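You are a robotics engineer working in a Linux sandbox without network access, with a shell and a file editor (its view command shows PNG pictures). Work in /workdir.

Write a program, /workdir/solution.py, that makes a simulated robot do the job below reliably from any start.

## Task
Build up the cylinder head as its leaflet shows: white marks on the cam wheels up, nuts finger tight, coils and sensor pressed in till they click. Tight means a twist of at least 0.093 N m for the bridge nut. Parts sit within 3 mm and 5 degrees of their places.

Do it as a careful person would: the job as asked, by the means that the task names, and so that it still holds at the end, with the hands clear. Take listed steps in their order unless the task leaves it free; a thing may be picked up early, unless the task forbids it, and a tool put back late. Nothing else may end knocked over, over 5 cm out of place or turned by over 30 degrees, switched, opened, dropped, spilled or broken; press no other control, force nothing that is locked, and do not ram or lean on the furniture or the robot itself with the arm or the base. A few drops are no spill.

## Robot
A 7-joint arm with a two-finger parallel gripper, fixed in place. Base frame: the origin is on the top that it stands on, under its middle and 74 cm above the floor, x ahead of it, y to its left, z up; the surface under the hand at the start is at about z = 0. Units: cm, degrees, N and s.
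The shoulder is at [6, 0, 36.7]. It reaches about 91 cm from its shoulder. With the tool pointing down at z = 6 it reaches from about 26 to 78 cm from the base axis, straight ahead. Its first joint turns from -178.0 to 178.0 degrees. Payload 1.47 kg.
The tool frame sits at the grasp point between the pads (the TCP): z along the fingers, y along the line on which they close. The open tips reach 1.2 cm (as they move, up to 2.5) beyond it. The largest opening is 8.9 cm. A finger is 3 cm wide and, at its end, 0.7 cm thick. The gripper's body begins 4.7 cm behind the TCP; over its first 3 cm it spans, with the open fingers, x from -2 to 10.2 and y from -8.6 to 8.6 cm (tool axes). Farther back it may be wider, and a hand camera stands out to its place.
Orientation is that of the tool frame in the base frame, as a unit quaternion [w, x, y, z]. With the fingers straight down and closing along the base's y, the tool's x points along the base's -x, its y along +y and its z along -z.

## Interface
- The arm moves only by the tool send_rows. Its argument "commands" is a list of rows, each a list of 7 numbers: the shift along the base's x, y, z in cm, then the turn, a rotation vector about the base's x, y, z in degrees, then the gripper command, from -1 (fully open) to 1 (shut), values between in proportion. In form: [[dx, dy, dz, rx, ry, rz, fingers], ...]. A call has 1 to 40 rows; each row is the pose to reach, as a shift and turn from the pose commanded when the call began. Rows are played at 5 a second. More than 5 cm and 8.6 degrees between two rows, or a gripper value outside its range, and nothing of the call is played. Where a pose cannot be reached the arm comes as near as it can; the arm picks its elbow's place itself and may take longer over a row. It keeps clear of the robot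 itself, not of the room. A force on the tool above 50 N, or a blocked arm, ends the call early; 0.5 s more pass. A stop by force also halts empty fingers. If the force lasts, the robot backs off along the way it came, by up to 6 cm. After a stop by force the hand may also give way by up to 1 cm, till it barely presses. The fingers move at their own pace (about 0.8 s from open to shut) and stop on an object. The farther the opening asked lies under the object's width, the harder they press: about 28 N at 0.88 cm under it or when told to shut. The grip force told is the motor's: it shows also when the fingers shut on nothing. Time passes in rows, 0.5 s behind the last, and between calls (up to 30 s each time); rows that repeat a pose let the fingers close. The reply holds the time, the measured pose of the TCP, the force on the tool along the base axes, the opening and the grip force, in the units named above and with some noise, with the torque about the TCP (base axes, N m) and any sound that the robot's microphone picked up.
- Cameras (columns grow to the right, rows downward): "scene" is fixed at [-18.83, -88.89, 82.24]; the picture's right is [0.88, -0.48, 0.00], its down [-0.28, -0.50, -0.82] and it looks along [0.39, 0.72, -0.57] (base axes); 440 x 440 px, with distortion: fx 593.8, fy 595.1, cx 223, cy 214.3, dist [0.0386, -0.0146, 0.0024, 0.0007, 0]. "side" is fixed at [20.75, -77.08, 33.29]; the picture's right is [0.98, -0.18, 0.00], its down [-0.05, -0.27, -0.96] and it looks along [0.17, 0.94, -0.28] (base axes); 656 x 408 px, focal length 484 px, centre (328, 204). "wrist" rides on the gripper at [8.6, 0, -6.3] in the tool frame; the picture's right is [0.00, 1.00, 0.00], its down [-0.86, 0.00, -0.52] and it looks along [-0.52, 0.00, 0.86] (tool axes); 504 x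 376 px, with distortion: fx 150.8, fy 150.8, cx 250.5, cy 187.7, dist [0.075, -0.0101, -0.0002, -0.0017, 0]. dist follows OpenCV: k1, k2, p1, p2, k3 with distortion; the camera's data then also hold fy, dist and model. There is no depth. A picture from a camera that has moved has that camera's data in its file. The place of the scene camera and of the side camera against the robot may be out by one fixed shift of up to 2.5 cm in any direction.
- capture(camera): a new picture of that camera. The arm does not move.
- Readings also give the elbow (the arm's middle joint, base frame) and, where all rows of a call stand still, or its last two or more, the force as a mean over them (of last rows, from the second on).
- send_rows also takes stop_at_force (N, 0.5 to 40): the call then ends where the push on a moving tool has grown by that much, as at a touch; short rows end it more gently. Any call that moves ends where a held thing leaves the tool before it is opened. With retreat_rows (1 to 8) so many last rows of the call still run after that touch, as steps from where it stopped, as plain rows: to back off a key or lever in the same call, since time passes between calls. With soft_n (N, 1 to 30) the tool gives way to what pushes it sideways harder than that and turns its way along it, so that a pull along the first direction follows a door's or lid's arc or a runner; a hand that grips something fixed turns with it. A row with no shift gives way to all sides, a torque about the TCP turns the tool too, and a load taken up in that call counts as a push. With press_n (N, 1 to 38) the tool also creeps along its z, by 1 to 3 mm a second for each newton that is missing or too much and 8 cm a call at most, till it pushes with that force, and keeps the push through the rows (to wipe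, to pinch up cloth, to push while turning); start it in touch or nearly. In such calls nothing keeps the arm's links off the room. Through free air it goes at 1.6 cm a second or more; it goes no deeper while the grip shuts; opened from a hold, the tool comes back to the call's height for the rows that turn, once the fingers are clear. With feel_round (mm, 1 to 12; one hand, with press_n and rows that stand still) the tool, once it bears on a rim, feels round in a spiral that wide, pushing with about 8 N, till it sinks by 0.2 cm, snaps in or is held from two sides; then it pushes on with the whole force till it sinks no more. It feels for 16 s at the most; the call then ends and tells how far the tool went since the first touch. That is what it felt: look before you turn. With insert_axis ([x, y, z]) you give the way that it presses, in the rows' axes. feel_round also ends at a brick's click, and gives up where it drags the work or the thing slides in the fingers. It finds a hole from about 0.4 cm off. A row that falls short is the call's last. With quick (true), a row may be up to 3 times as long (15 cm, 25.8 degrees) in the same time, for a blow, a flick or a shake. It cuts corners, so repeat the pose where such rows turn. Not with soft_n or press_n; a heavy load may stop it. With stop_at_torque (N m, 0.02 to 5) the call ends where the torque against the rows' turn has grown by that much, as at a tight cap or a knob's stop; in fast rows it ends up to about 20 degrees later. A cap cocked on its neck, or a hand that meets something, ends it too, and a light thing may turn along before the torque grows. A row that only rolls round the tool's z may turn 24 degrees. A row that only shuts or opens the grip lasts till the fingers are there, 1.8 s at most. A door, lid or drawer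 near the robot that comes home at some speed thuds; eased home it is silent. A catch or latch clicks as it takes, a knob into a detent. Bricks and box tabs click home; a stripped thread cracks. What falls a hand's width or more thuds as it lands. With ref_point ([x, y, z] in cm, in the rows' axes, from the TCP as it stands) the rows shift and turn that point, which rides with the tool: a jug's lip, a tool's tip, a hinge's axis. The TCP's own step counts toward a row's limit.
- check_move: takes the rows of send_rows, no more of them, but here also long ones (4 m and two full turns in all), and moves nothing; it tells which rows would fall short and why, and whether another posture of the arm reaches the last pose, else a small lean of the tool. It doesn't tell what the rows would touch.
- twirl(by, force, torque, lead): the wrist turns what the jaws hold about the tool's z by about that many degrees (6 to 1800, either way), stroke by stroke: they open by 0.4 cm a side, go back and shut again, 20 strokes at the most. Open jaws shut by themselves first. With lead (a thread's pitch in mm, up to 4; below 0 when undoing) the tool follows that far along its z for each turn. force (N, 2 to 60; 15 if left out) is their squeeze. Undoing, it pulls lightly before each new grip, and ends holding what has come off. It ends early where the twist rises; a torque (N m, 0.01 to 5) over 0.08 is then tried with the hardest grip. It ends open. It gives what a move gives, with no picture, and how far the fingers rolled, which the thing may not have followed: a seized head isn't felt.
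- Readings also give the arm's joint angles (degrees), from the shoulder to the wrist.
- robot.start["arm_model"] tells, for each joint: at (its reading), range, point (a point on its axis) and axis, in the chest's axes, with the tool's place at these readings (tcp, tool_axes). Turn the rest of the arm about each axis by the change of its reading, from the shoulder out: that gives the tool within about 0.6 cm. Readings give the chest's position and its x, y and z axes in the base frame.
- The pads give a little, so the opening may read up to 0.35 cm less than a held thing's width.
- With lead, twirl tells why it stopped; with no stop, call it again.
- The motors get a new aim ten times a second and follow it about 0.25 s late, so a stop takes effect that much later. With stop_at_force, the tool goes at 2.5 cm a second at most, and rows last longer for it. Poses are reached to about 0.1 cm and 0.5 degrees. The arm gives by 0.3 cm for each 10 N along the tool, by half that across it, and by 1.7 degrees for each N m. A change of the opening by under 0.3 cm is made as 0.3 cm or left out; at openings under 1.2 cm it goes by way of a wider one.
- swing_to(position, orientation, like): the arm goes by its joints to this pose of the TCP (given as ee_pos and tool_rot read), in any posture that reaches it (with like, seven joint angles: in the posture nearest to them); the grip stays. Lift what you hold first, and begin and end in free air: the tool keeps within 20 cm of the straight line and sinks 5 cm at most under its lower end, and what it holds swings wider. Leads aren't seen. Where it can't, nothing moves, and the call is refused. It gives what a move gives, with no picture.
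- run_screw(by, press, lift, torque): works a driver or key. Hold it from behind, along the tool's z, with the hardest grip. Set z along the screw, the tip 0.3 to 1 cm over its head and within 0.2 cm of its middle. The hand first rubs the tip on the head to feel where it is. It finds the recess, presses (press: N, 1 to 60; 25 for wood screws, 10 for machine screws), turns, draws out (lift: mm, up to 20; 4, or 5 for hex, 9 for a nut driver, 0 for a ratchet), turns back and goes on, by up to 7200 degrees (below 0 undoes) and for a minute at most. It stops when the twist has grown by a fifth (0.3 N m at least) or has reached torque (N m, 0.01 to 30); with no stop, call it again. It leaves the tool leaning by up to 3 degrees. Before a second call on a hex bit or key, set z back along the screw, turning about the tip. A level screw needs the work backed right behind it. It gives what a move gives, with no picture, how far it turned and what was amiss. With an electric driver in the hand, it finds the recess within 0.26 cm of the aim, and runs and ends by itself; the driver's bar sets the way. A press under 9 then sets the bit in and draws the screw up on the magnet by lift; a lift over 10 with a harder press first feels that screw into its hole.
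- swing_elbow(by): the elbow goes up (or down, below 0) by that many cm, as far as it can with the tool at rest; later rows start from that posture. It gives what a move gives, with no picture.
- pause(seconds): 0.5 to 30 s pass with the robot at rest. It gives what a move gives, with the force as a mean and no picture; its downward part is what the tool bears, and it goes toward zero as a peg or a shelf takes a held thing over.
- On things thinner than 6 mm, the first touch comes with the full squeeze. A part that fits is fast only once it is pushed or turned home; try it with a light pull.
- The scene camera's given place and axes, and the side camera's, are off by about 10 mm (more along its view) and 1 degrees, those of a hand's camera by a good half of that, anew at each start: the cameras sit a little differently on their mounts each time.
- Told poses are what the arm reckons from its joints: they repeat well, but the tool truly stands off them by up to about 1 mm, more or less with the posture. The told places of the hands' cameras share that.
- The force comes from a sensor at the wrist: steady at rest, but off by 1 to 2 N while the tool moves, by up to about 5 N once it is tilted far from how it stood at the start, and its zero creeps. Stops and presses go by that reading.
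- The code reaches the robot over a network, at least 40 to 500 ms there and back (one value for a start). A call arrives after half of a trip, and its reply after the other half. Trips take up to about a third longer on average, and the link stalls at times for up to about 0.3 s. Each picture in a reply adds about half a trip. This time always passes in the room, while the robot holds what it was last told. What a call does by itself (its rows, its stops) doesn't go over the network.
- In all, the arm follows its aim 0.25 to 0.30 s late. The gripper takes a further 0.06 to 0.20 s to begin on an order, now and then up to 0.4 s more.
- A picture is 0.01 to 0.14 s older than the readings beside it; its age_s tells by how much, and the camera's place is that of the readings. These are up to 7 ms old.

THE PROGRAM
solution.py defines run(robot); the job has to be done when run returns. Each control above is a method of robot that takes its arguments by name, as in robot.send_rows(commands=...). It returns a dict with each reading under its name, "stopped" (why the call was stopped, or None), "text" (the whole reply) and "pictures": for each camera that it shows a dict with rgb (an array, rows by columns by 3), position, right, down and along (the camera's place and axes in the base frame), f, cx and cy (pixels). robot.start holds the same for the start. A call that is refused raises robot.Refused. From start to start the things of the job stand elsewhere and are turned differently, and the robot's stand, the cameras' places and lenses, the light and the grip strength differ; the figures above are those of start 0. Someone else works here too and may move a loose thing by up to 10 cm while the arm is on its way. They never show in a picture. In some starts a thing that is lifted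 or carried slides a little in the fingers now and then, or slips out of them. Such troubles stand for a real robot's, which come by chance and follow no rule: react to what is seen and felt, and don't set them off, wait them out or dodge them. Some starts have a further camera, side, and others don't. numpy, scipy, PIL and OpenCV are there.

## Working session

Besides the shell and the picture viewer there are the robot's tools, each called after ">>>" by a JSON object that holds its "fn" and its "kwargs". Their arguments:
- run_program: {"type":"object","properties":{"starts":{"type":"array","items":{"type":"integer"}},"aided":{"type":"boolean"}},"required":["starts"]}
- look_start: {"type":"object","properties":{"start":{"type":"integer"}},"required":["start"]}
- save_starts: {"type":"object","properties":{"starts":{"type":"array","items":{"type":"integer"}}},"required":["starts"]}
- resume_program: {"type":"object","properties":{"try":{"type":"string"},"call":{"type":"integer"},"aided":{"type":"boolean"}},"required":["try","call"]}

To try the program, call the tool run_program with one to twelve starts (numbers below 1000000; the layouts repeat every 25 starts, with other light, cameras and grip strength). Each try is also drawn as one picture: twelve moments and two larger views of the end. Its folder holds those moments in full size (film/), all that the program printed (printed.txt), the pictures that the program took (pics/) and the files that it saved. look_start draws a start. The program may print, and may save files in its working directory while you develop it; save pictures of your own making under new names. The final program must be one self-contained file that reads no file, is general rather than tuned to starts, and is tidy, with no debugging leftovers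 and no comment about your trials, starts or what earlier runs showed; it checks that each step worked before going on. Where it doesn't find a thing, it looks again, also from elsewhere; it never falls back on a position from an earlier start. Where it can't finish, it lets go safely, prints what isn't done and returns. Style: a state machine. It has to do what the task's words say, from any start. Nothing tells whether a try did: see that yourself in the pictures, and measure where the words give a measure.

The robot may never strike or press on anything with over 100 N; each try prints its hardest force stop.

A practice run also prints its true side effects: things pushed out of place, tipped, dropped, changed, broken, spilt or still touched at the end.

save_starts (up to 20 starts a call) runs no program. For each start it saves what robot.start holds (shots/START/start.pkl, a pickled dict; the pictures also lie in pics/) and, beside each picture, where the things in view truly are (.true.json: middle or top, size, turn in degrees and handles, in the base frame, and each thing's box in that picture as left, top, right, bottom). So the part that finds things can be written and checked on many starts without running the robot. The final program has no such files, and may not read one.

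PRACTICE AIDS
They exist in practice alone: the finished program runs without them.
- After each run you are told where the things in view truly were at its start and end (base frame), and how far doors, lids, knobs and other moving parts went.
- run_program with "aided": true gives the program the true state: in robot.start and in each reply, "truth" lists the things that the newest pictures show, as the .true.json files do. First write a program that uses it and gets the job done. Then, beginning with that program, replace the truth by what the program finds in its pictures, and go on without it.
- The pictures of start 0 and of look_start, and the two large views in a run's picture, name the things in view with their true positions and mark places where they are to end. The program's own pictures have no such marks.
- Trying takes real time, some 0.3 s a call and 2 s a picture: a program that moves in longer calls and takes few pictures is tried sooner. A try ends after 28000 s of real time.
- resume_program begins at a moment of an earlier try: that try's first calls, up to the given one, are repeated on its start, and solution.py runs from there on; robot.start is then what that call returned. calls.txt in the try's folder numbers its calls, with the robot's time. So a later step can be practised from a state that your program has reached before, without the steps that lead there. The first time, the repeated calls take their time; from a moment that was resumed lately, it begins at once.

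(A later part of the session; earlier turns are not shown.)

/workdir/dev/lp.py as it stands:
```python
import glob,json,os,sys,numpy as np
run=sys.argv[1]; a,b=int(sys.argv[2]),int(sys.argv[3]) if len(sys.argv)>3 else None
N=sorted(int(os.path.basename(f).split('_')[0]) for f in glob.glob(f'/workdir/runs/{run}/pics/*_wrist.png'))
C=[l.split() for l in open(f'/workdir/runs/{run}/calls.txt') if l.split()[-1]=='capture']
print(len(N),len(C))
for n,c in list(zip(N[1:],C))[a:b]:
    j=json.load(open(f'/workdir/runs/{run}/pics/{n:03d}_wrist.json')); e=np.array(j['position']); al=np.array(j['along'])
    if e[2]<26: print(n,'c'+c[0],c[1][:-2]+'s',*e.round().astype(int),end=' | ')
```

>>> {"fn": "run_program", "kwargs": {"starts": [357,358,359,360,361,362,363,364,365,366,367,368]}}

```text
start 357: the program ran to its end; ended at 3292 s after 1917 calls; force stops 0; side effects: none; picture: runs/057_start357/film.png
truly, at the start (base frame, cm): cylinder head middle [24.6, 19.1, 6.3], turned -83.0 degrees; bucket tappet middle [40.0, 8.7, 1.3], turned 130.0 degrees; bucket tappet middle [34.5, -1.6, 1.3], turned 143.0 degrees; bucket tappet middle [21.5, -10.0, 2.3], turned 143.0 degrees; bucket tappet middle [32.5, -34.4, 1.3], turned -15.0 degrees; bucket tappet middle [34.1, -9.5, 1.3], turned -175.0 degrees; bucket tappet middle [57.1, -4.5, 1.3], turned -69.0 degrees; bucket tappet middle [34.1, -21.4, 1.3], turned -12.0 degrees; bucket tappet middle [8.6, -24.1, 1.3], turned -174.0 degrees; inlet camshaft middle [14.4, 54.6, 2.3], turned -8.0 degrees; exhaust camshaft middle [42.0, 53.6, 2.9], turned -171.0 degrees; bearing bridge middle [14.1, 38.5, 1.1], turned 111.0 degrees; bearing bridge middle [5.9, 45.7, 1.1], turned 97.0 degrees; bridge nut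 middle [48.4, -15.6, 0.7], turned -74.0 degrees; bridge nut middle [41.0, 0.4, 0.7], turned -99.0 degrees; bridge nut middle [39.5, -26.0, 0.7], turned 51.0 degrees
truly, at the end (base frame, cm): cylinder head middle [24.6, 19.1, 6.3], turned -83.0 degrees; bucket tappet middle [20.0, 22.6, 6.7], turned -91.0 degrees; bucket tappet middle [28.8, 19.0, 6.7], turned 104.0 degrees; bucket tappet middle [29.3, 15.3, 6.7], turned 91.0 degrees; bucket tappet middle [19.5, 26.4, 6.7], turned 123.0 degrees; bucket tappet middle [20.5, 18.0, 6.7], turned -137.0 degrees; bucket tappet middle [28.3, 23.6, 6.7], turned 44.0 degrees; bucket tappet middle [27.8, 27.4, 6.7], turned 88.0 degrees; bucket tappet middle [21.0, 14.2, 6.7], turned -9.0 degrees; inlet camshaft middle [20.0, 22.3, 9.6], turned -83.0 degrees; exhaust camshaft middle [28.3, 23.3, 9.6], turned -83.0 degrees; bearing bridge middle [25.6, 11.4, 10.7], turned 97.0 degrees; bearing bridge middle [23.3, 30.3, 10.7], turned -83.0 degrees; bridge nut middle [29.8, 31.1, 12.4], turned -9.0 degrees; bridge nut middle [19.0, 10.6, 12.4], turned 152.0 degrees; bridge nut middle [16.7, 29.4, 12.4], turned -105.0 degrees
The cylinder head is built up.

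start 358: the program ran to its end; ended at 2905 s after 1748 calls; force stops 0; side effects: none; picture: runs/057_start358/film.png
truly, at the start (base frame, cm): cylinder head middle [31.0, 7.9, 6.3], turned -91.0 degrees; bucket tappet middle [34.4, -43.2, 1.3], turned 121.0 degrees; bucket tappet middle [15.9, -16.4, 2.3], turned 94.0 degrees; bucket tappet middle [30.9, -36.8, 1.3], turned -47.0 degrees; bucket tappet middle [22.9, -45.4, 1.3], turned -117.0 degrees; bucket tappet middle [18.2, -36.2, 1.3], turned 88.0 degrees; bucket tappet middle [52.7, -15.5, 1.3], turned -46.0 degrees; bucket tappet middle [32.0, -28.6, 1.3], turned -123.0 degrees; bucket tappet middle [54.4, -36.7, 1.3], turned 5.0 degrees; inlet camshaft middle [33.5, 37.1, 4.0], turned -87.0 degrees; exhaust camshaft middle [53.7, 49.7, 2.3], turned 106.0 degrees; bearing bridge middle [20.6, 31.5, 1.1], turned 131.0 degrees; bearing bridge middle [11.7, 49.2, 1.1], turned 17.0 degrees; bridge nut middle [44.0, -7.9, 0.7], turned -63.0 degrees; bridge nut middle [35.6, -9.7, 0.7], turned 38.0 degrees; bridge nut middle [50.1, -34.9, 0.7], turned -91.0 degrees
truly, at the end (base frame, cm): cylinder head middle [31.0, 7.8, 6.3], turned -91.0 degrees; bucket tappet middle [35.1, 7.1, 6.7], turned -104.0 degrees; bucket tappet middle [35.0, 3.3, 6.7], turned -149.0 degrees; bucket tappet middle [26.9, 15.8, 6.7], turned -47.0 degrees; bucket tappet middle [35.3, 11.7, 6.7], turned -65.0 degrees; bucket tappet middle [26.9, 12.0, 6.7], turned -38.0 degrees; bucket tappet middle [26.7, 7.3, 6.7], turned 23.0 degrees; bucket tappet middle [35.4, 15.5, 6.7], turned -115.0 degrees; bucket tappet middle [26.7, 3.6, 6.7], turned 174.0 degrees; inlet camshaft middle [26.9, 11.7, 9.6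], turned -91.0 degrees; exhaust camshaft middle [35.3, 11.5, 9.6], turned -92.0 degrees; bearing bridge middle [31.3, 19.1, 10.7], turned 88.0 degrees; bearing bridge middle [30.8, 0.0, 10.7], turned -92.0 degrees; bridge nut middle [24.2, 0.2, 12.4], turned -79.0 degrees; bridge nut middle [37.4, -0.1, 12.4], turned 93.0 degrees; bridge nut middle [37.8, 18.9, 12.4], turned -142.0 degrees
The cylinder head is built up.

start 359: the program ran to its end; ended at 4340 s after 2867 calls; force stops 0; side effects: none; picture: runs/057_start359/film.png
truly, at the start (base frame, cm): cylinder head middle [28.0, 23.3, 6.3], turned -90.0 degrees; bucket tappet middle [42.8, 14.7, 1.3], turned 60.0 degrees; bucket tappet middle [34.5, 3.9, 1.3], turned -15.0 degrees; bucket tappet middle [14.6, 9.2, 1.3], turned 163.0 degrees; bucket tappet middle [31.0, -28.3, 1.3], turned 113.0 degrees; bucket tappet middle [58.6, -1.0, 1.3], turned 81.0 degrees; bucket tappet middle [35.6, -22.1, 1.3], turned 58.0 degrees; bucket tappet middle [33.7, -4.4, 1.3], turned 73.0 degrees; bucket tappet middle [36.6, -29.9, 1.3], turned 131.0 degrees; inlet camshaft middle [19.4, 41.7, 2.3], turned -178.0 degrees; exhaust camshaft middle [49.4, 58.6, 2.8], turned -160.0 degrees; bearing bridge middle [2.5, 59.2, 1.1], turned -52.0 degrees; bearing bridge middle [22.4, 58.7, 1.1], turned -15.0 degrees; bridge nut middle [25.3, -23.6, 0.7], turned 175.0 degrees; bridge nut middle [7.9, -20.6, 0.7], turned 128.0 degrees; bridge nut middle [47.7, -24.6, 0.7], turned 151.0 degrees
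truly, at the end (base frame, cm): cylinder head middle [28.0, 23.3, 6.3], turned -90.0 degrees; bucket tappet middle [32.2, 31.1, 6.7], turned 5.0 degrees; bucket tappet middle [32.2, 22.7, 6.7], turned 6.0 degrees; bucket tappet middle [32.2, 27.3, 6.7], turned -88.0 degrees; bucket tappet middle [23.8, 22.7, 6.7], turned -110.0 degrees; bucket tappet middle [23.8, 27.3, 6.7], turned -124.0 degrees; bucket tappet middle [23.8, 18.9, 6.7], turned -177.0 degrees; bucket tappet middle [23.8, 31.1, 6.7], turned 8.0 degrees; inlet camshaft middle [23.8, 26.9, 9.6], turned -90.0 degrees; exhaust camshaft middle [32.2, 27.0, 9.6], turned -90.0 degrees; bearing bridge middle [28.0, 34.5, 10.7], turned -90.0 degrees; bearing bridge middle [28.1, 15.4, 10.7], turned -90.0 degrees; bridge nut middle [34.6, 34.5, 12.4], turned 63.0 degrees; bridge nut middle [21.4, 15.5, 12.4], turned -21.0 degrees; bridge nut middle [34.6, 15.5, 12.4], turned -150.0 degrees; bridge nut middle [21.4, 34.5, 12.4], turned 14.0 degrees
pick: the tappet is not where it was
carry: the arm was stopped: the held thing left the tool; the commanded pose is now the measured one
pick: the sensor has something in the fingers' way
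pick: the sensor has something in the fingers' way
pick: the sensor has something in the fingers' way
push: the sensor lies differently
choose: the sensor cannot be taken to its seat
push: the sensor was pushed out, to be gripped
carry: the arm was stopped: the held thing left the tool; the commanded pose is now the measured one
The cylinder head is built up.

start 360: the program ran to its end; ended at 3068 s after 1957 calls; force stops 0; side effects: none; picture: runs/057_start360/film.png
truly, at the start (base frame, cm): cylinder head middle [46.9, 14.3, 6.3], turned -135.0 degrees; bucket tappet middle [32.1, 24.9, 1.3], turned -76.0 degrees; bucket tappet middle [34.1, -5.5, 1.3], turned 42.0 degrees; bucket tappet middle [42.7, -4.6, 1.3], turned 69.0 degrees; bucket tappet middle [17.0, -21.6, 1.3], turned 123.0 degrees; bucket tappet middle [27.6, -13.8, 1.3], turned -78.0 degrees; bucket tappet middle [10.3, -20.3, 1.3], turned 44.0 degrees; bucket tappet middle [31.5, -10.1, 1.3], turned -160.0 degrees; bucket tappet middle [30.2, 18.5, 1.3], turned 121.0 degrees; inlet camshaft middle [70.1, 41.1, 2.3], turned 45.0 degrees; exhaust camshaft middle [81.9, 28.4, 4.0], turned -135.0 degrees; bearing bridge middle [54.0, 55.1, 1.1], turned -32.0 degrees; bearing bridge middle [33.0, 39.0, 1.1], turned 123.0 degrees; bridge nut middle [35.1, -28.2, 0.7], turned 20.0 degrees; bridge nut middle [38.4, -23.9, 0.7], turned 4.0 degrees; bridge nut middle [37.3, -3.0, 0.7], turned 128.0 degrees
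truly, at the end (base frame, cm): cylinder head middle [46.9, 14.4, 6.3], turned -135.0 degrees; bucket tappet middle [52.7, 14.2, 6.7], turned 109.0 degrees; bucket tappet middle [49.4, 22.8, 6.7], turned 145.0 degrees; bucket tappet middle [40.8, 14.2, 6.7], turned -136.0 degrees; bucket tappet middle [49.4, 10.9, 6.7], turned 163.0 degrees; bucket tappet middle [46.7, 8.3, 6.7], turned 161.0 degrees; bucket tappet middle [43.5, 16.9, 6.7], turned -153.0 degrees; inlet camshaft middle [46.5, 19.9, 9.6], turned -135.0 degrees; exhaust camshaft middle [52.4, 14.0, 9.6], turned -135.0 degrees; bearing bridge middle [41.3, 8.9, 10.7], turned 45.0 degrees; bearing bridge middle [54.8, 22.3, 10.7], turned 45.0 degrees; bridge nut middle [50.1, 26.9, 12.4], turned 86.0 degrees; bridge nut middle [46.0, 4.2, 12.4], turned -6.0 degrees; bridge nut middle [36.7, 13.5, 12.4], turned 114.0 degrees; bridge nut middle [59.5, 17.6, 12.4], turned -158.0 degrees; ignition coil middle [51.1, 18.5, 9.6], turned 120.0 degrees
pick: the arm was stopped: stopped in row 4: the held thing left the tool; the commanded pose is now the measured one
push: the coil was pushed out, to be gripped
The cylinder head is built up.

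start 361: the program ran to its end; ended at 4277 s after 2397 calls; force stops 0; side effects: none; picture: runs/057_start361/film.png
truly, at the start (base frame, cm): cylinder head middle [24.6, 6.0, 6.3], turned -88.0 degrees; bucket tappet middle [31.6, -40.7, 1.3], turned 94.0 degrees; bucket tappet middle [13.0, -25.9, 1.3], turned -132.0 degrees; bucket tappet middle [32.7, -11.0, 1.3], turned 97.0 degrees; bucket tappet middle [57.9, -26.9, 1.3], turned 175.0 degrees; bucket tappet middle [32.1, -19.2, 1.3], turned -133.0 degrees; bucket tappet middle [11.6, -31.3, 1.3], turned -45.0 degrees; bucket tappet middle [43.0, -40.1, 1.3], turned -109.0 degrees; bucket tappet middle [50.1, -14.6, 1.3], turned -26.0 degrees; inlet camshaft middle [29.2, 44.3, 4.0], turned -104.0 degrees; exhaust camshaft middle [38.2, 42.1, 4.0], turned -104.0 degrees; bearing bridge middle [25.1, 24.3, 1.1], turned -90.0 degrees; bearing bridge middle [9.4, 36.8, 1.1], turned -30.0 degrees; bridge nut middle [58.7, -31.9, 0.7], turned 72.0 degrees; bridge nut middle [44.3, -3.9, 0.7], turned -174.0 degrees; bridge nut middle [49.5, -28.1, 0.7], turned 140.0 degrees
truly, at the end (base frame, cm): cylinder head middle [24.6, 6.0, 6.3], turned -88.0 degrees; bucket tappet middle [28.6, 13.9, 6.7], turned -46.0 degrees; bucket tappet middle [20.5, 1.5, 6.7], turned 106.0 degrees; bucket tappet middle [28.8, 5.6, 6.7], turned 87.0 degrees; bucket tappet middle [29.0, 1.7, 6.7], turned 14.0 degrees; bucket tappet middle [28.7, 10.1, 6.7], turned -178.0 degrees; bucket tappet middle [20.3, 9.8, 6.7], turned 79.0 degrees; bucket tappet middle [20.5, 5.2, 6.7], turned 2.0 degrees; bucket tappet middle [20.2, 13.7, 6.7], turned 168.0 degrees; inlet camshaft middle [7.0, -30.6, 2.3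], turned 47.0 degrees; exhaust camshaft middle [38.2, 42.1, 4.0], turned -104.0 degrees; bearing bridge middle [6.7, 54.1, 1.1], turned -90.0 degrees; bearing bridge middle [9.4, 36.8, 1.1], turned -30.0 degrees; bridge nut middle [58.7, -31.9, 0.7], turned 72.0 degrees; bridge nut middle [44.3, -3.9, 0.7], turned -174.0 degrees; bridge nut middle [49.5, -28.1, 0.7], turned 140.0 degrees
Not done: not fitted: inlet camshaft, exhaust camshaft, bridge, bridge, nut, nut, nut, nut, coil, coil, sensor

start 362: the program ran to its end; ended at 3056 s after 2005 calls; force stops 0; side effects: none; picture: runs/057_start362/film.png
truly, at the start (base frame, cm): cylinder head middle [28.0, 28.3, 6.3], turned -90.0 degrees; bucket tappet middle [14.7, -5.5, 1.3], turned 37.0 degrees; bucket tappet middle [21.5, 0.0, 2.3], turned 90.0 degrees; bucket tappet middle [28.2, 12.1, 1.3], turned -151.0 degrees; bucket tappet middle [43.2, -19.7, 1.3], turned 139.0 degrees; bucket tappet middle [34.6, -2.1, 1.3], turned 99.0 degrees; bucket tappet middle [37.9, 11.9, 1.3], turned -16.0 degrees; bucket tappet middle [33.1, -11.8, 1.3], turned -88.0 degrees; bucket tappet middle [32.2, -19.9, 1.3], turned 17.0 degrees; inlet camshaft middle [34.5, 69.1, 4.0], turned -106.0 degrees; exhaust camshaft middle [43.3, 66.5, 4.0], turned -106.0 degrees; bearing bridge middle [24.2, 74.5, 1.1], turned -175.0 degrees; bearing bridge middle [12.3, 52.1, 1.1], turned -18.0 degrees; bridge nut middle [56.5, 0.9, 0.7], turned -111.0 degrees; bridge nut middle [52.3, -5.7, 0.7], turned -59.0 degrees; bridge nut middle [48.3, -19.8, 0.7], turned -152.0 degrees
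truly, at the end (base frame, cm): cylinder head middle [28.0, 28.4, 6.3], turned -90.0 degrees; bucket tappet middle [32.2, 23.9, 6.7], turned 118.0 degrees; bucket tappet middle [23.8, 24.0, 6.7], turned 138.0 degrees; bucket tappet middle [32.2, 27.8, 6.7], turned -138.0 degrees; bucket tappet middle [23.9, 36.2, 6.7], turned -151.0 degrees; bucket tappet middle [23.8, 27.8, 6.7], turned -71.0 degrees; bucket tappet middle [32.2, 36.1, 6.7], turned 157.0 degrees; bucket tappet middle [32.2, 32.4, 6.7], turned 17.0 degrees; bucket tappet middle [23.8, 32.4, 6.7], turned 42.0 degrees; inlet camshaft middle [23.8, 32.0, 9.6], turned -90.0 degrees; exhaust camshaft middle [32.2, 32.0, 9.6], turned -90.0 degrees; bearing bridge middle [28.0, 20.6, 10.7], turned 90.0 degrees; bearing bridge middle [28.1, 39.5, 10.7], turned -90.0 degrees; bridge nut middle [34.7, 39.6, 12.4], turned -99.0 degrees; bridge nut middle [21.5, 39.6, 12.4], turned 28.0 degrees; bridge nut middle [34.6, 20.6, 12.4], turned -177.0 degrees
pick: the sensor is not where it was
The cylinder head is built up.

start 363: the program ran to its end; ended at 3994 s after 2581 calls; force stops 0; side effects: none; picture: runs/057_start363/film.png
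truly, at the start (base frame, cm): cylinder head middle [28.0, -11.7, 6.3], turned -90.0 degrees; bucket tappet middle [35.1, -28.7, 1.3], turned -100.0 degrees; bucket tappet middle [34.8, -49.1, 1.3], turned -33.0 degrees; bucket tappet middle [35.5, -41.4, 1.3], turned -26.0 degrees; bucket tappet middle [50.4, -59.9, 1.3], turned -15.0 degrees; bucket tappet middle [8.8, -57.5, 1.3], turned -8.0 degrees; bucket tappet middle [50.2, -47.3, 1.3], turned -140.0 degrees; bucket tappet middle [29.3, -65.1, 1.3], turned 130.0 degrees; bucket tappet middle [27.6, -57.4, 1.3], turned -5.0 degrees; inlet camshaft middle [33.6, 23.0, 4.0], turned -90.0 degrees; exhaust camshaft middle [42.8, 23.0, 4.0], turned -90.0 degrees; bearing bridge middle [16.2, 12.1, 1.1], turned -154.0 degrees; bearing bridge middle [14.9, 33.4, 1.1], turned -153.0 degrees; bridge nut middle [21.9, -58.8, 0.7], turned 93.0 degrees; bridge nut middle [40.0, -29.5, 0.7], turned -34.0 degrees; bridge nut middle [44.1, -59.1, 0.7], turned -159.0 degrees
truly, at the end (base frame, cm): cylinder head middle [28.0, -11.7, 6.3], turned -90.0 degrees; bucket tappet middle [23.8, -3.9, 6.7], turned -22.0 degrees; bucket tappet middle [32.2, -3.9, 6.7], turned 59.0 degrees; bucket tappet middle [32.2, -16.1, 6.7], turned 117.0 degrees; bucket tappet middle [23.8, -16.1, 6.7], turned 120.0 degrees; bucket tappet middle [23.8, -7.7, 6.7], turned 18.0 degrees; bucket tappet middle [23.8, -12.3, 6.7], turned -168.0 degrees; bucket tappet middle [32.2, -12.3, 6.7], turned 115.0 degrees; bucket tappet middle [32.2, -7.7, 6.7], turned -51.0 degrees; inlet camshaft middle [23.8, -8.0, 9.6], turned -90.0 degrees; exhaust camshaft middle [32.2, -7.9, 9.6], turned -90.0 degrees; bearing bridge middle [28.0, -19.5,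 10.7], turned 90.0 degrees; bearing bridge middle [28.0, -0.5, 10.7], turned 90.0 degrees; bridge nut middle [34.6, -0.5, 12.4], turned -90.0 degrees; bridge nut middle [21.4, -0.5, 12.4], turned -173.0 degrees; bridge nut middle [21.4, -19.5, 12.4], turned 176.0 degrees
pick: the arm was stopped: stopped in row 4: the held thing left the tool; the commanded pose is now the measured one
push: the bridge was pushed out, to be gripped
The cylinder head is built up.

start 364: the program ran to its end; ended at 4003 s after 2132 calls; force stops 0; side effects: none; picture: runs/057_start364/film.png
truly, at the start (base frame, cm): cylinder head middle [27.6, 28.9, 6.3], turned -89.0 degrees; bucket tappet middle [11.0, 23.6, 1.3], turned -177.0 degrees; bucket tappet middle [57.4, 1.5, 1.3], turned -59.0 degrees; bucket tappet middle [21.5, -6.0, 2.3], turned 90.0 degrees; bucket tappet middle [34.0, 4.9, 1.3], turned -18.0 degrees; bucket tappet middle [34.2, -8.5, 1.3], turned -50.0 degrees; bucket tappet middle [36.6, 12.5, 1.3], turned -138.0 degrees; bucket tappet middle [30.0, -19.8, 1.3], turned -27.0 degrees; bucket tappet middle [14.0, -22.3, 1.3], turned -160.0 degrees; inlet camshaft middle [32.1, 62.9, 4.0], turned -91.0 degrees; exhaust camshaft middle [41.3, 62.8, 4.0], turned -91.0 degrees; bearing bridge middle [5.9, 52.0, 1.1], turned -77.0 degrees; bearing bridge middle [17.5, 65.3, 1.1], turned -14.0 degrees; bridge nut middle [49.6, -5.7, 0.7], turned 100.0 degrees; bridge nut middle [51.0, -14.5, 0.7], turned -7.0 degrees; bridge nut middle [35.8, -13.3, 0.7], turned -41.0 degrees
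truly, at the end (base frame, cm): cylinder head middle [27.6, 28.9, 6.3], turned -89.0 degrees; bucket tappet middle [31.7, 36.8, 6.7], turned -4.0 degrees; bucket tappet middle [31.9, 24.6, 6.7], turned 154.0 degrees; bucket tappet middle [23.5, 28.3, 6.7], turned 18.0 degrees; bucket tappet middle [31.8, 33.0, 6.7], turned -43.0 degrees; bucket tappet middle [23.3, 36.7, 6.7], turned -112.0 degrees; bucket tappet middle [23.4, 32.9, 6.7], turned 141.0 degrees; bucket tappet middle [23.5, 24.4, 6.7], turned -1.0 degrees; inlet camshaft middle [23.4, 32.6, 9.6], turned -89.0 degrees; exhaust camshaft middle [31.8, 32.7, 9.6], turned -89.0 degrees; bearing bridge middle [27.5, 40.2, 10.7], turned -89.0 degrees; bearing bridge middle [27.7, 21.2, 10.7], turned -90.0 degrees; bridge nut middle [20.9, 40.0, 12.4], turned -90.0 degrees; bridge nut middle [34.1, 40.2, 12.4], turned -116.0 degrees; bridge nut middle [21.1, 21.0, 12.4], turned 139.0 degrees; bridge nut middle [34.3, 21.2, 12.4], turned 161.0 degrees
pick: the arm was stopped: stopped in row 1: the held thing left the tool; the commanded pose is now the measured one
pick: the arm was stopped: stopped in row 4: the held thing left the tool; the commanded pose is now the measured one
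examine: no bridge is where one seemed to be
The cylinder head is built up.

start 365: the program ran to its end; ended at 2952 s after 1973 calls; force stops 0; side effects: none; picture: runs/057_start365/film.png
truly, at the start (base frame, cm): cylinder head middle [26.2, 11.9, 6.3], turned -81.0 degrees; bucket tappet middle [33.9, -17.5, 1.3], turned 20.0 degrees; bucket tappet middle [29.9, -40.1, 1.3], turned 161.0 degrees; bucket tappet middle [11.8, -27.6, 1.3], turned 46.0 degrees; bucket tappet middle [33.6, -29.5, 1.3], turned 117.0 degrees; bucket tappet middle [33.2, -23.9, 1.3], turned -53.0 degrees; bucket tappet middle [42.0, -1.2, 1.3], turned -46.0 degrees; bucket tappet middle [35.9, -44.9, 1.3], turned 120.0 degrees; bucket tappet middle [26.3, -32.5, 2.3], turned 89.0 degrees; inlet camshaft middle [36.4, 46.5, 4.0], turned -94.0 degrees; exhaust camshaft middle [45.6, 45.9, 4.0], turned -94.0 degrees; bearing bridge middle [11.7, 38.8, 1.1], turned -169.0 degrees; bearing bridge middle [26.8, 40.1, 1.1], turned 2.0 degrees; bridge nut middle [41.3, 16.6, 0.7], turned 38.0 degrees; bridge nut middle [50.8, -37.9, 0.7], turned 104.0 degrees; bridge nut middle [50.9, -17.1, 0.7], turned -139.0 degrees
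truly, at the end (base frame, cm): cylinder head middle [26.2, 11.9, 6.3], turned -81.0 degrees; bucket tappet middle [30.5, 12.0, 6.7], turned 54.0 degrees; bucket tappet middle [21.4, 15.1, 6.7], turned -80.0 degrees; bucket tappet middle [31.1, 8.2, 6.7], turned -119.0 degrees; bucket tappet middle [20.8, 18.8, 6.7], turned -84.0 degrees; bucket tappet middle [29.7, 16.5, 6.7], turned -174.0 degrees; bucket tappet middle [22.2, 10.6, 6.7], turned -75.0 degrees; bucket tappet middle [22.8, 6.8, 6.7], turned -114.0 degrees; bucket tappet middle [29.1, 20.2, 6.7], turned -144.0 degrees; inlet camshaft middle [21.5, 14.7, 9.6], turned -81.0 degrees; exhaust camshaft middle [29.8, 16.1, 9.6], turned -81.0 degrees; bearing bridge middle [24.4, 22.9, 10.7], turned 99.0 degrees; bearing bridge middle [27.6, 4.1, 10.7], turned -81.0 degrees; bridge nut middle [17.9, 21.8, 12.4], turned -17.0 degrees; bridge nut middle [21.0, 3.1, 12.4], turned 151.0 degrees; bridge nut middle [34.0, 5.3, 12.4], turned -101.0 degrees
The cylinder head is built up.

start 366: the program ran to its end; ended at 2704 s after 1685 calls; force stops 0; side effects: none; picture: runs/057_start366/film.png
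truly, at the start (base frame, cm): cylinder head middle [29.2, 17.5, 6.3], turned 176.0 degrees; bucket tappet middle [32.8, -30.1, 1.3], turned -157.0 degrees; bucket tappet middle [40.7, 3.6, 1.3], turned -51.0 degrees; bucket tappet middle [7.2, -24.1, 1.3], turned -31.0 degrees; bucket tappet middle [15.5, -30.9, 2.3], turned 95.0 degrees; bucket tappet middle [31.5, -23.6, 1.3], turned 57.0 degrees; bucket tappet middle [26.2, 0.7, 1.3], turned -150.0 degrees; bucket tappet middle [33.7, 0.2, 1.3], turned -58.0 degrees; bucket tappet middle [37.3, -43.9, 1.3], turned 113.0 degrees; inlet camshaft middle [31.1, 51.9, 2.2], turned -85.0 degrees; exhaust camshaft middle [47.0, 42.5, 2.4], turned 2.0 degrees; bearing bridge middle [21.9, 40.0, 1.1], turned 8.0 degrees; bearing bridge middle [2.7, 32.0, 1.1], turned -137.0 degrees; bridge nut middle [24.8, -39.5, 0.7], turned 151.0 degrees; bridge nut middle [30.6, -13.5, 0.7], turned -67.0 degrees; bridge nut middle [26.0, -4.5, 0.7], turned -156.0 degrees
truly, at the end (base frame, cm): cylinder head middle [29.2, 17.5, 6.3], turned 177.0 degrees; bucket tappet middle [37.2, 21.3, 6.7], turned 142.0 degrees; bucket tappet middle [36.7, 12.9, 6.7], turned 54.0 degrees; bucket tappet middle [25.0, 22.0, 6.7], turned 58.0 degrees; bucket tappet middle [32.9, 13.1, 6.7], turned 46.0 degrees; bucket tappet middle [33.4, 21.5, 6.7], turned -139.0 degrees; bucket tappet middle [24.5, 13.6, 6.7], turned -152.0 degrees; bucket tappet middle [28.3, 13.4, 6.7], turned -31.0 degrees; bucket tappet middle [28.8, 21.8, 6.7], turned -75.0 degrees; inlet camshaft middle [33.1, 21.5, 9.6], turned 177.0 degrees; exhaust camshaft middle [32.7, 13.1, 9.6], turned 177.0 degrees; bearing bridge middle [40.4, 16.9, 10.7], turned -3.0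 degrees; bearing bridge middle [21.4, 18.0, 10.7], turned 177.0 degrees; bridge nut middle [40.7, 23.5, 12.4], turned -26.0 degrees; bridge nut middle [21.0, 11.4, 12.4], turned -87.0 degrees; bridge nut middle [21.8, 24.6, 12.4], turned 43.0 degrees
The cylinder head is built up.

start 367: the program ran to its end; ended at 3379 s after 2072 calls; force stops 0; side effects: none; picture: runs/057_start367/film.png
truly, at the start (base frame, cm): cylinder head middle [28.0, 8.3, 6.3], turned -90.0 degrees; bucket tappet middle [42.3, -0.5, 1.3], turned 143.0 degrees; bucket tappet middle [34.5, -32.0, 1.3], turned 1.0 degrees; bucket tappet middle [36.9, -37.9, 1.3], turned 23.0 degrees; bucket tappet middle [46.8, -40.6, 1.3], turned 110.0 degrees; bucket tappet middle [43.9, -8.5, 1.3], turned -166.0 degrees; bucket tappet middle [34.6, -15.1, 1.3], turned -129.0 degrees; bucket tappet middle [34.6, -23.9, 1.3], turned 158.0 degrees; bucket tappet middle [20.5, -42.5, 1.3], turned 1.0 degrees; inlet camshaft middle [32.3, 47.1, 4.0], turned -85.0 degrees; exhaust camshaft middle [41.5, 47.9, 4.0], turned -85.0 degrees; bearing bridge middle [8.9, 38.9, 1.1], turned -93.0 degrees; bearing bridge middle [15.7, 25.2, 1.1], turned -94.0 degrees; bridge nut middle [40.2, 13.1, 0.7], turned 8.0 degrees; bridge nut middle [43.6, 18.7, 0.7], turned -86.0 degrees; bridge nut middle [52.4, -30.0, 0.7], turned 9.0 degrees
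truly, at the end (base frame, cm): cylinder head middle [28.0, 8.4, 6.3], turned -90.0 degrees; bucket tappet middle [23.8, 7.8, 6.7], turned 112.0 degrees; bucket tappet middle [23.8, 16.1, 6.7], turned -100.0 degrees; bucket tappet middle [32.2, 7.7, 6.7], turned -23.0 degrees; bucket tappet middle [32.2, 3.9, 6.7], turned 82.0 degrees; bucket tappet middle [23.8, 12.4, 6.7], turned -40.0 degrees; bucket tappet middle [23.7, 3.9, 6.7], turned 60.0 degrees; bucket tappet middle [32.2, 12.3, 6.7], turned 54.0 degrees; bucket tappet middle [32.2, 16.1, 6.7], turned -117.0 degrees; inlet camshaft middle [23.8, 12.0, 9.6], turned -90.0 degrees; exhaust camshaft middle [32.2, 12.1, 9.6], turned -90.0 degrees; bearing bridge middle [28.0, 19.6, 10.7], turned -90.0 degrees; bearing bridge middle [27.9, 0.6, 10.7], turned 90.0 degrees; bridge nut middle [34.6, 19.5, 12.4], turned -65.0 degrees; bridge nut middle [21.4, 19.6, 12.4], turned -12.0 degrees; bridge nut middle [21.4, 0.6, 12.4], turned -55.0 degrees
survey: the head could not be measured
pick: the tappet is not where it was
push: the bridge was pushed out, to be gripped
The cylinder head is built up.

start 368: the program ran to its end; ended at 3212 s after 1996 calls; force stops 0; side effects: none; picture: runs/057_start368/film.png
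truly, at the start (base frame, cm): cylinder head middle [29.8, 9.5, 6.3], turned -88.0 degrees; bucket tappet middle [22.8, -9.5, 1.3], turned -84.0 degrees; bucket tappet middle [31.5, -30.7, 1.3], turned 31.0 degrees; bucket tappet middle [27.7, -19.7, 1.3], turned -160.0 degrees; bucket tappet middle [28.6, -43.5, 1.3], turned -123.0 degrees; bucket tappet middle [29.5, -10.7, 1.3], turned -136.0 degrees; bucket tappet middle [50.8, -41.0, 1.3], turned -70.0 degrees; bucket tappet middle [12.4, -38.4, 1.3], turned 106.0 degrees; bucket tappet middle [51.4, -17.2, 1.3], turned 54.0 degrees; inlet camshaft middle [33.4, 40.5, 4.0], turned -90.0 degrees; exhaust camshaft middle [56.3, 47.1, 2.3], turned 95.0 degrees; bearing bridge middle [4.8, 23.0, 1.1], turned -95.0 degrees; bearing bridge middle [16.1, 43.8, 1.1], turned -155.0 degrees; bridge nut middle [25.7, -31.8, 0.7], turned 116.0 degrees; bridge nut middle [27.4, -37.9, 0.7], turned -102.0 degrees; bridge nut middle [23.5, -38.8, 0.7], turned 19.0 degrees
truly, at the end (base frame, cm): cylinder head middle [29.7, 9.4, 6.3], turned -88.0 degrees; bucket tappet middle [34.1, 5.2, 6.7], turned -16.0 degrees; bucket tappet middle [25.3, 17.1, 6.7], turned 175.0 degrees; bucket tappet middle [25.6, 8.7, 6.7], turned -116.0 degrees; bucket tappet middle [33.8, 13.6, 6.7], turned -22.0 degrees; bucket tappet middle [33.9, 9.0, 6.7], turned -32.0 degrees; bucket tappet middle [25.7, 4.9, 6.7], turned -7.0 degrees; bucket tappet middle [33.7, 17.4, 6.7], turned -96.0 degrees; bucket tappet middle [25.4, 13.3, 6.7], turned 162.0 degrees; inlet camshaft middle [25.4, 12.9, 9.6], turned -88.0 degrees; exhaust camshaft middle [33.8, 13.3, 9.6], turned -88.0 degrees; bearing bridge middle [30.0, 1.6, 10.7], turned -88.0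 degrees; bearing bridge middle [29.3, 20.6, 10.7], turned 93.0 degrees; bridge nut middle [35.9, 20.9, 12.4], turned -75.0 degrees; bridge nut middle [36.6, 1.9, 12.4], turned -118.0 degrees; bridge nut middle [22.7, 20.4, 12.4], turned 92.0 degrees
pick: the tappet is not where it was
push: the bridge was pushed out, to be gripped
push: the bridge was pushed out, to be gripped
The cylinder head is built up.
```

```bash
cd /workdir && python3 dev/lp.py 057_start361 60 200
```

```text
371 370
424 c379 623s 50 -49 21 | 428 c383 632s 50 -49 8 | 439 c393 646s 50 -49 5 | 444 c398 653s 50 -49 15 | 450 c404 660s 26 15 17 | 454 c408 665s 26 15 13 | 467 c420 684s 28 19 21 | 476 c429 700s 42 -11 13 | 483 c435 708s 42 -11 10 | 488 c440 715s 42 -11 20 | 493 c445 720s 38 3 21 | 497 c449 725s 38 3 18 | 520 c471 761s 21 -23 13 | 530 c481 775s 21 -23 10 | 535 c486 781s 21 -23 20 | 549 c499 801s 19 -7 18 | 573 c522 841s 21 -5 14 | 581 c530 858s 27 2 14 | 594 c542 880s 61 -19 13 | 604 c552 894s 61 -19 10 | 614 c562 908s 29 -6 26 | 618 c566 915s 29 -6 18 | 637 c584 943s 46 24 21 | 641 c588 953s 44 24 7 | 652 c598 967s 43 24 4 | 657 c603 973s 43 24 14 | 663 c609 982s 24 54 6 | 678 c624 1005s 34 61 21 | 682 c628 1014s 33 59 9 | 689 c634 1023s 33 57 7 | 694 c639 1030s 33 57 16 | 732 c676 1107s 7 -31 23 | 740 c684 1122s 17 -20 17 | 750 c693 1139s -4 -21 17 | 758 c701 1153s -3 -41 17 | 766 c709 1166s 18 -41 17 | 773 c716 1178s -5 -42 22 | 777 c720 1188s -3 -41 9 | 788 c730 1202s -3 -40 6 | 793 c735 1209s -2 -40 16 | 826 c767 1275s 7 -31 23 | 834 c775 1289s 17 -20 17 | 843 c784 1306s -4 -21 17 | 851 c792 1318s -3 -41 17 | 860 c800 1332s 18 -41 17 | 867 c807 1346s -5 -42 22 | 871 c811 1355s -3 -41 9 | 881 c821 1370s -2 -40 6 | 886 c826 1377s -2 -40 16 | 919 c858 1442s 7 -31 23 | 927 c866 1457s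 17 -20 17 | 937 c875 1474s -4 -21 17 | 945 c883 1488s -3 -41 17 | 953 c891 1501s 18 -41 17 | 960 c898 1516s -5 -42 22 | 964 c902 1525s -3 -41 9 | 974 c912 1540s -2 -40 6 | 980 c917 1547s -2 -40 16 | 1012 c949 1612s 7 -31 23 | 1020 c957 1626s 17 -20 17 | 1030 c966 1643s -4 -21 17 | 1038 c974 1656s -3 -41 17 | 1046 c982 1668s 18 -41 17 | 1053 c989 1680s -5 -42 22 | 1057 c993 1690s -3 -41 9 | 1067 c1003 1704s -2 -40 6 | 1072 c1008 1711s -2 -40 16 | 1105 c1040 1773s 7 -31 23 | 1113 c1048 1791s 17 -20 17 | 1122 c1057 1808s -3 -21 17 | 1131 c1065 1822s -3 -42 17 | 1139 c1073 1835s 18 -41 17 | 1146 c1080 1850s -3 -44 22 | 1150 c1084 1859s -2 -42 9 | 1160 c1094 1873s -2 -41 6 | 1165 c1099 1880s -2 -41 16 | 1198 c1131 1945s 7 -31 23 | 1206 c1139 1959s 17 -20 17 | 1215 c1148 1976s -4 -21 17 | 1223 c1156 1991s -3 -41 17 | 1231 c1164 2003s 18 -41 17 | 1239 c1171 2017s -5 -42 22 | 1243 c1175 2027s -3 -41 8 | 1253 c1185 2040s -2 -40 6 | 1258 c1190 2048s -2 -40 16 | 1290 c1222 2113s 7 -31 23 | 1299 c1230 2128s 17 -20 17 | 1308 c1239 2145s -4 -21 17 | 1316 c1247 2160s -3 -41 17 | 1324 c1255 2173s 18 -41 17 | 1331 c1262 2186s -5 -42 22 | 1335 c1266 2196s -3 -41 9 | 1345 c1276 2211s -2 -40 6 | 1350 c1281 2218s -3 -40 16 | 
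```

View /workdir/runs/057_start361/film.png

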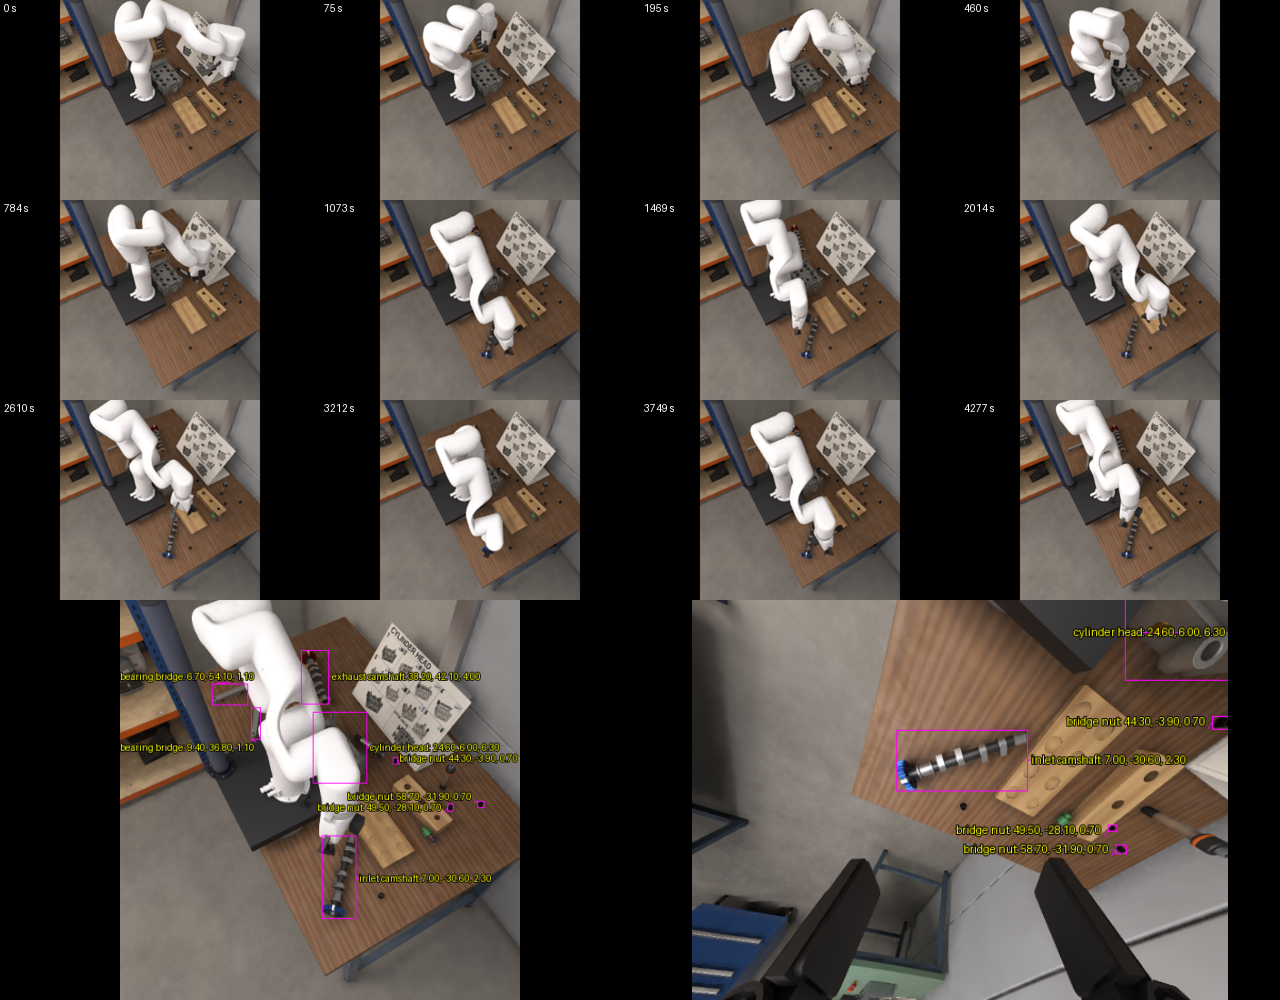

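```bash
cd /workdir && export OMP_NUM_THREADS=1 && python3 dev/pm.py 057_start361 682 689 694 777 788 793; grep -A14 'plan 8 inlet' runs/049_start311/log.txt | cut -c1-140; sed -n 1,45p src/60_paths.py; cd dev; timeout 60 python3 recal.py 057_start361 | cut -c1-300
```

```text
  plan 8 inlet camshaft [29.2 44.0 4.07]  2.02 w 3.70 lean 30 30
PICK #738 t1152 cpu63 m205
  confirm 0.60 0.68 [29.2 44.1 4.07] [-0.01 0.08 0.00] 
  confirm 0.55 0.73 [29.2 44.1 4.07] [-0.01 -0.01 -0.00] 
  shut 3.84 3.70 [-0.04 -0.04 -0.02] [-1.60 -1.50 0.90]
  hand ref 759 0.23 3.84 
CARRY #762 t1192 cpu63 m205
  hand now 764 0.25 3.84 
INSERT #767 t1198 cpu64 m205
  hand now 769 0.24 3.84 
  hand now 773 0.30 3.84 
  head 0.13 [0.05 0.02 0.07] 
  lowered True 0.10 [-1.50 -1.10 -6.10] 3.84
CHECK #783 t1224 cpu64 m205
  head 0.60 [0.01 -0.05 0.02] 


# ---------------------------------------------------------------------------------------------------------
# Room for the arm, and paths through it
# ---------------------------------------------------------------------------------------------------------

TIP_MARGIN, HAND_MARGIN, LINK_MARGIN, SWING_MARGIN = 0.12, 0.5, 1.0, 1.5
BENCH_RIM = 14.0  # parts are carried at least so far from the bench's edge, where that can be done
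ROLLS = np.arange(-170.0, 171.0, 4.0)
JOINT_WEIGHTS = np.array([1.0, 1.0, 0.7, 0.8, 0.5, 0.5, 0.25])
STAND_ZONE = [solid.grown(0.5) for solid in STAND]
HAND_BULK = np.array([(0, y, z, 3.6) for y in BOTH * 2.5 for z in (-7, -13)] + [(9.2, 0, -7.4, 2.4), (0, 0, 0, 2.8)])
NO_LOAD = np.zeros((0, 4))


def ball_room(poses, balls, solids):
    return clearance(apply(poses, balls[:, :3]), balls[:, 3], solids) if len(balls) else np.full(poses.shape[:-2], 6.0)


def hand_room(tools, gap, obstacles):
    """The gap that the hand has to spare at each pose."""
    tips, rest = finger_balls(round(gap, 1))
    solids = obstacles + STAND_ZONE
    return np.minimum(ball_room(tools, tips, solids) - TIP_MARGIN, ball_room(tools, rest, solids) - HAND_MARGIN)


def arm_room(joints, obstacles, load=NO_LOAD):
    """The gap that the arm's links have to spare in each posture, from the room and from the robot itself."""
    centres, radii, carriers = arm_balls(joints)
    carried = np.r_[HAND_BULK, load[::6]]
    hand = apply(tool_pose(joints), carried[:, :3])
    upper, outer, inner, wrist = carriers <= 2, carriers >= 4, carriers <= 4, carriers >= 5
    gaps = [clearance(centres[:, outer], radii[outer], obstacles + STAND), clearance(centres[:, upper], radii[upper], STAND[2:3])]
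    for some, some_radii, others in ((hand, carried[:, 3], inner), (centres[:, wrist], radii[wrist], upper)):
        distances = length(some[:, :, None] - centres[:, None, others]) - some_radii[:, None] - radii[others]
        gaps.append(distances.min((1, 2)) - 1.0)
    return np.minimum.reduce(gaps) - LINK_MARGIN


def joint_distance(a, b):
    return length((a - b) * JOINT_WEIGHTS)


def best_postures(tools, obstacles, load=NO_LOAD, tries=6):
    """For each tool pose the best posture that has room, and its cost, which is infinite if there is none."""
share 0.5892978009410513 [24.62  7.65] [ 0.16 -0.53  1.64]
057_start361 [('tappet tray', array([ 25., -23.])), ('coil board', array([ 41., -23.])), ('camshaft rack', array([33., 41.])), ('inlet camshaft', array([29., 44.])), ('exhaust camshaft', array([38., 42.])), ('coil', array([38., 12.])), ('coil', array([ 52., -21.])), ('sensor', array([ 38., -36.])), 
```

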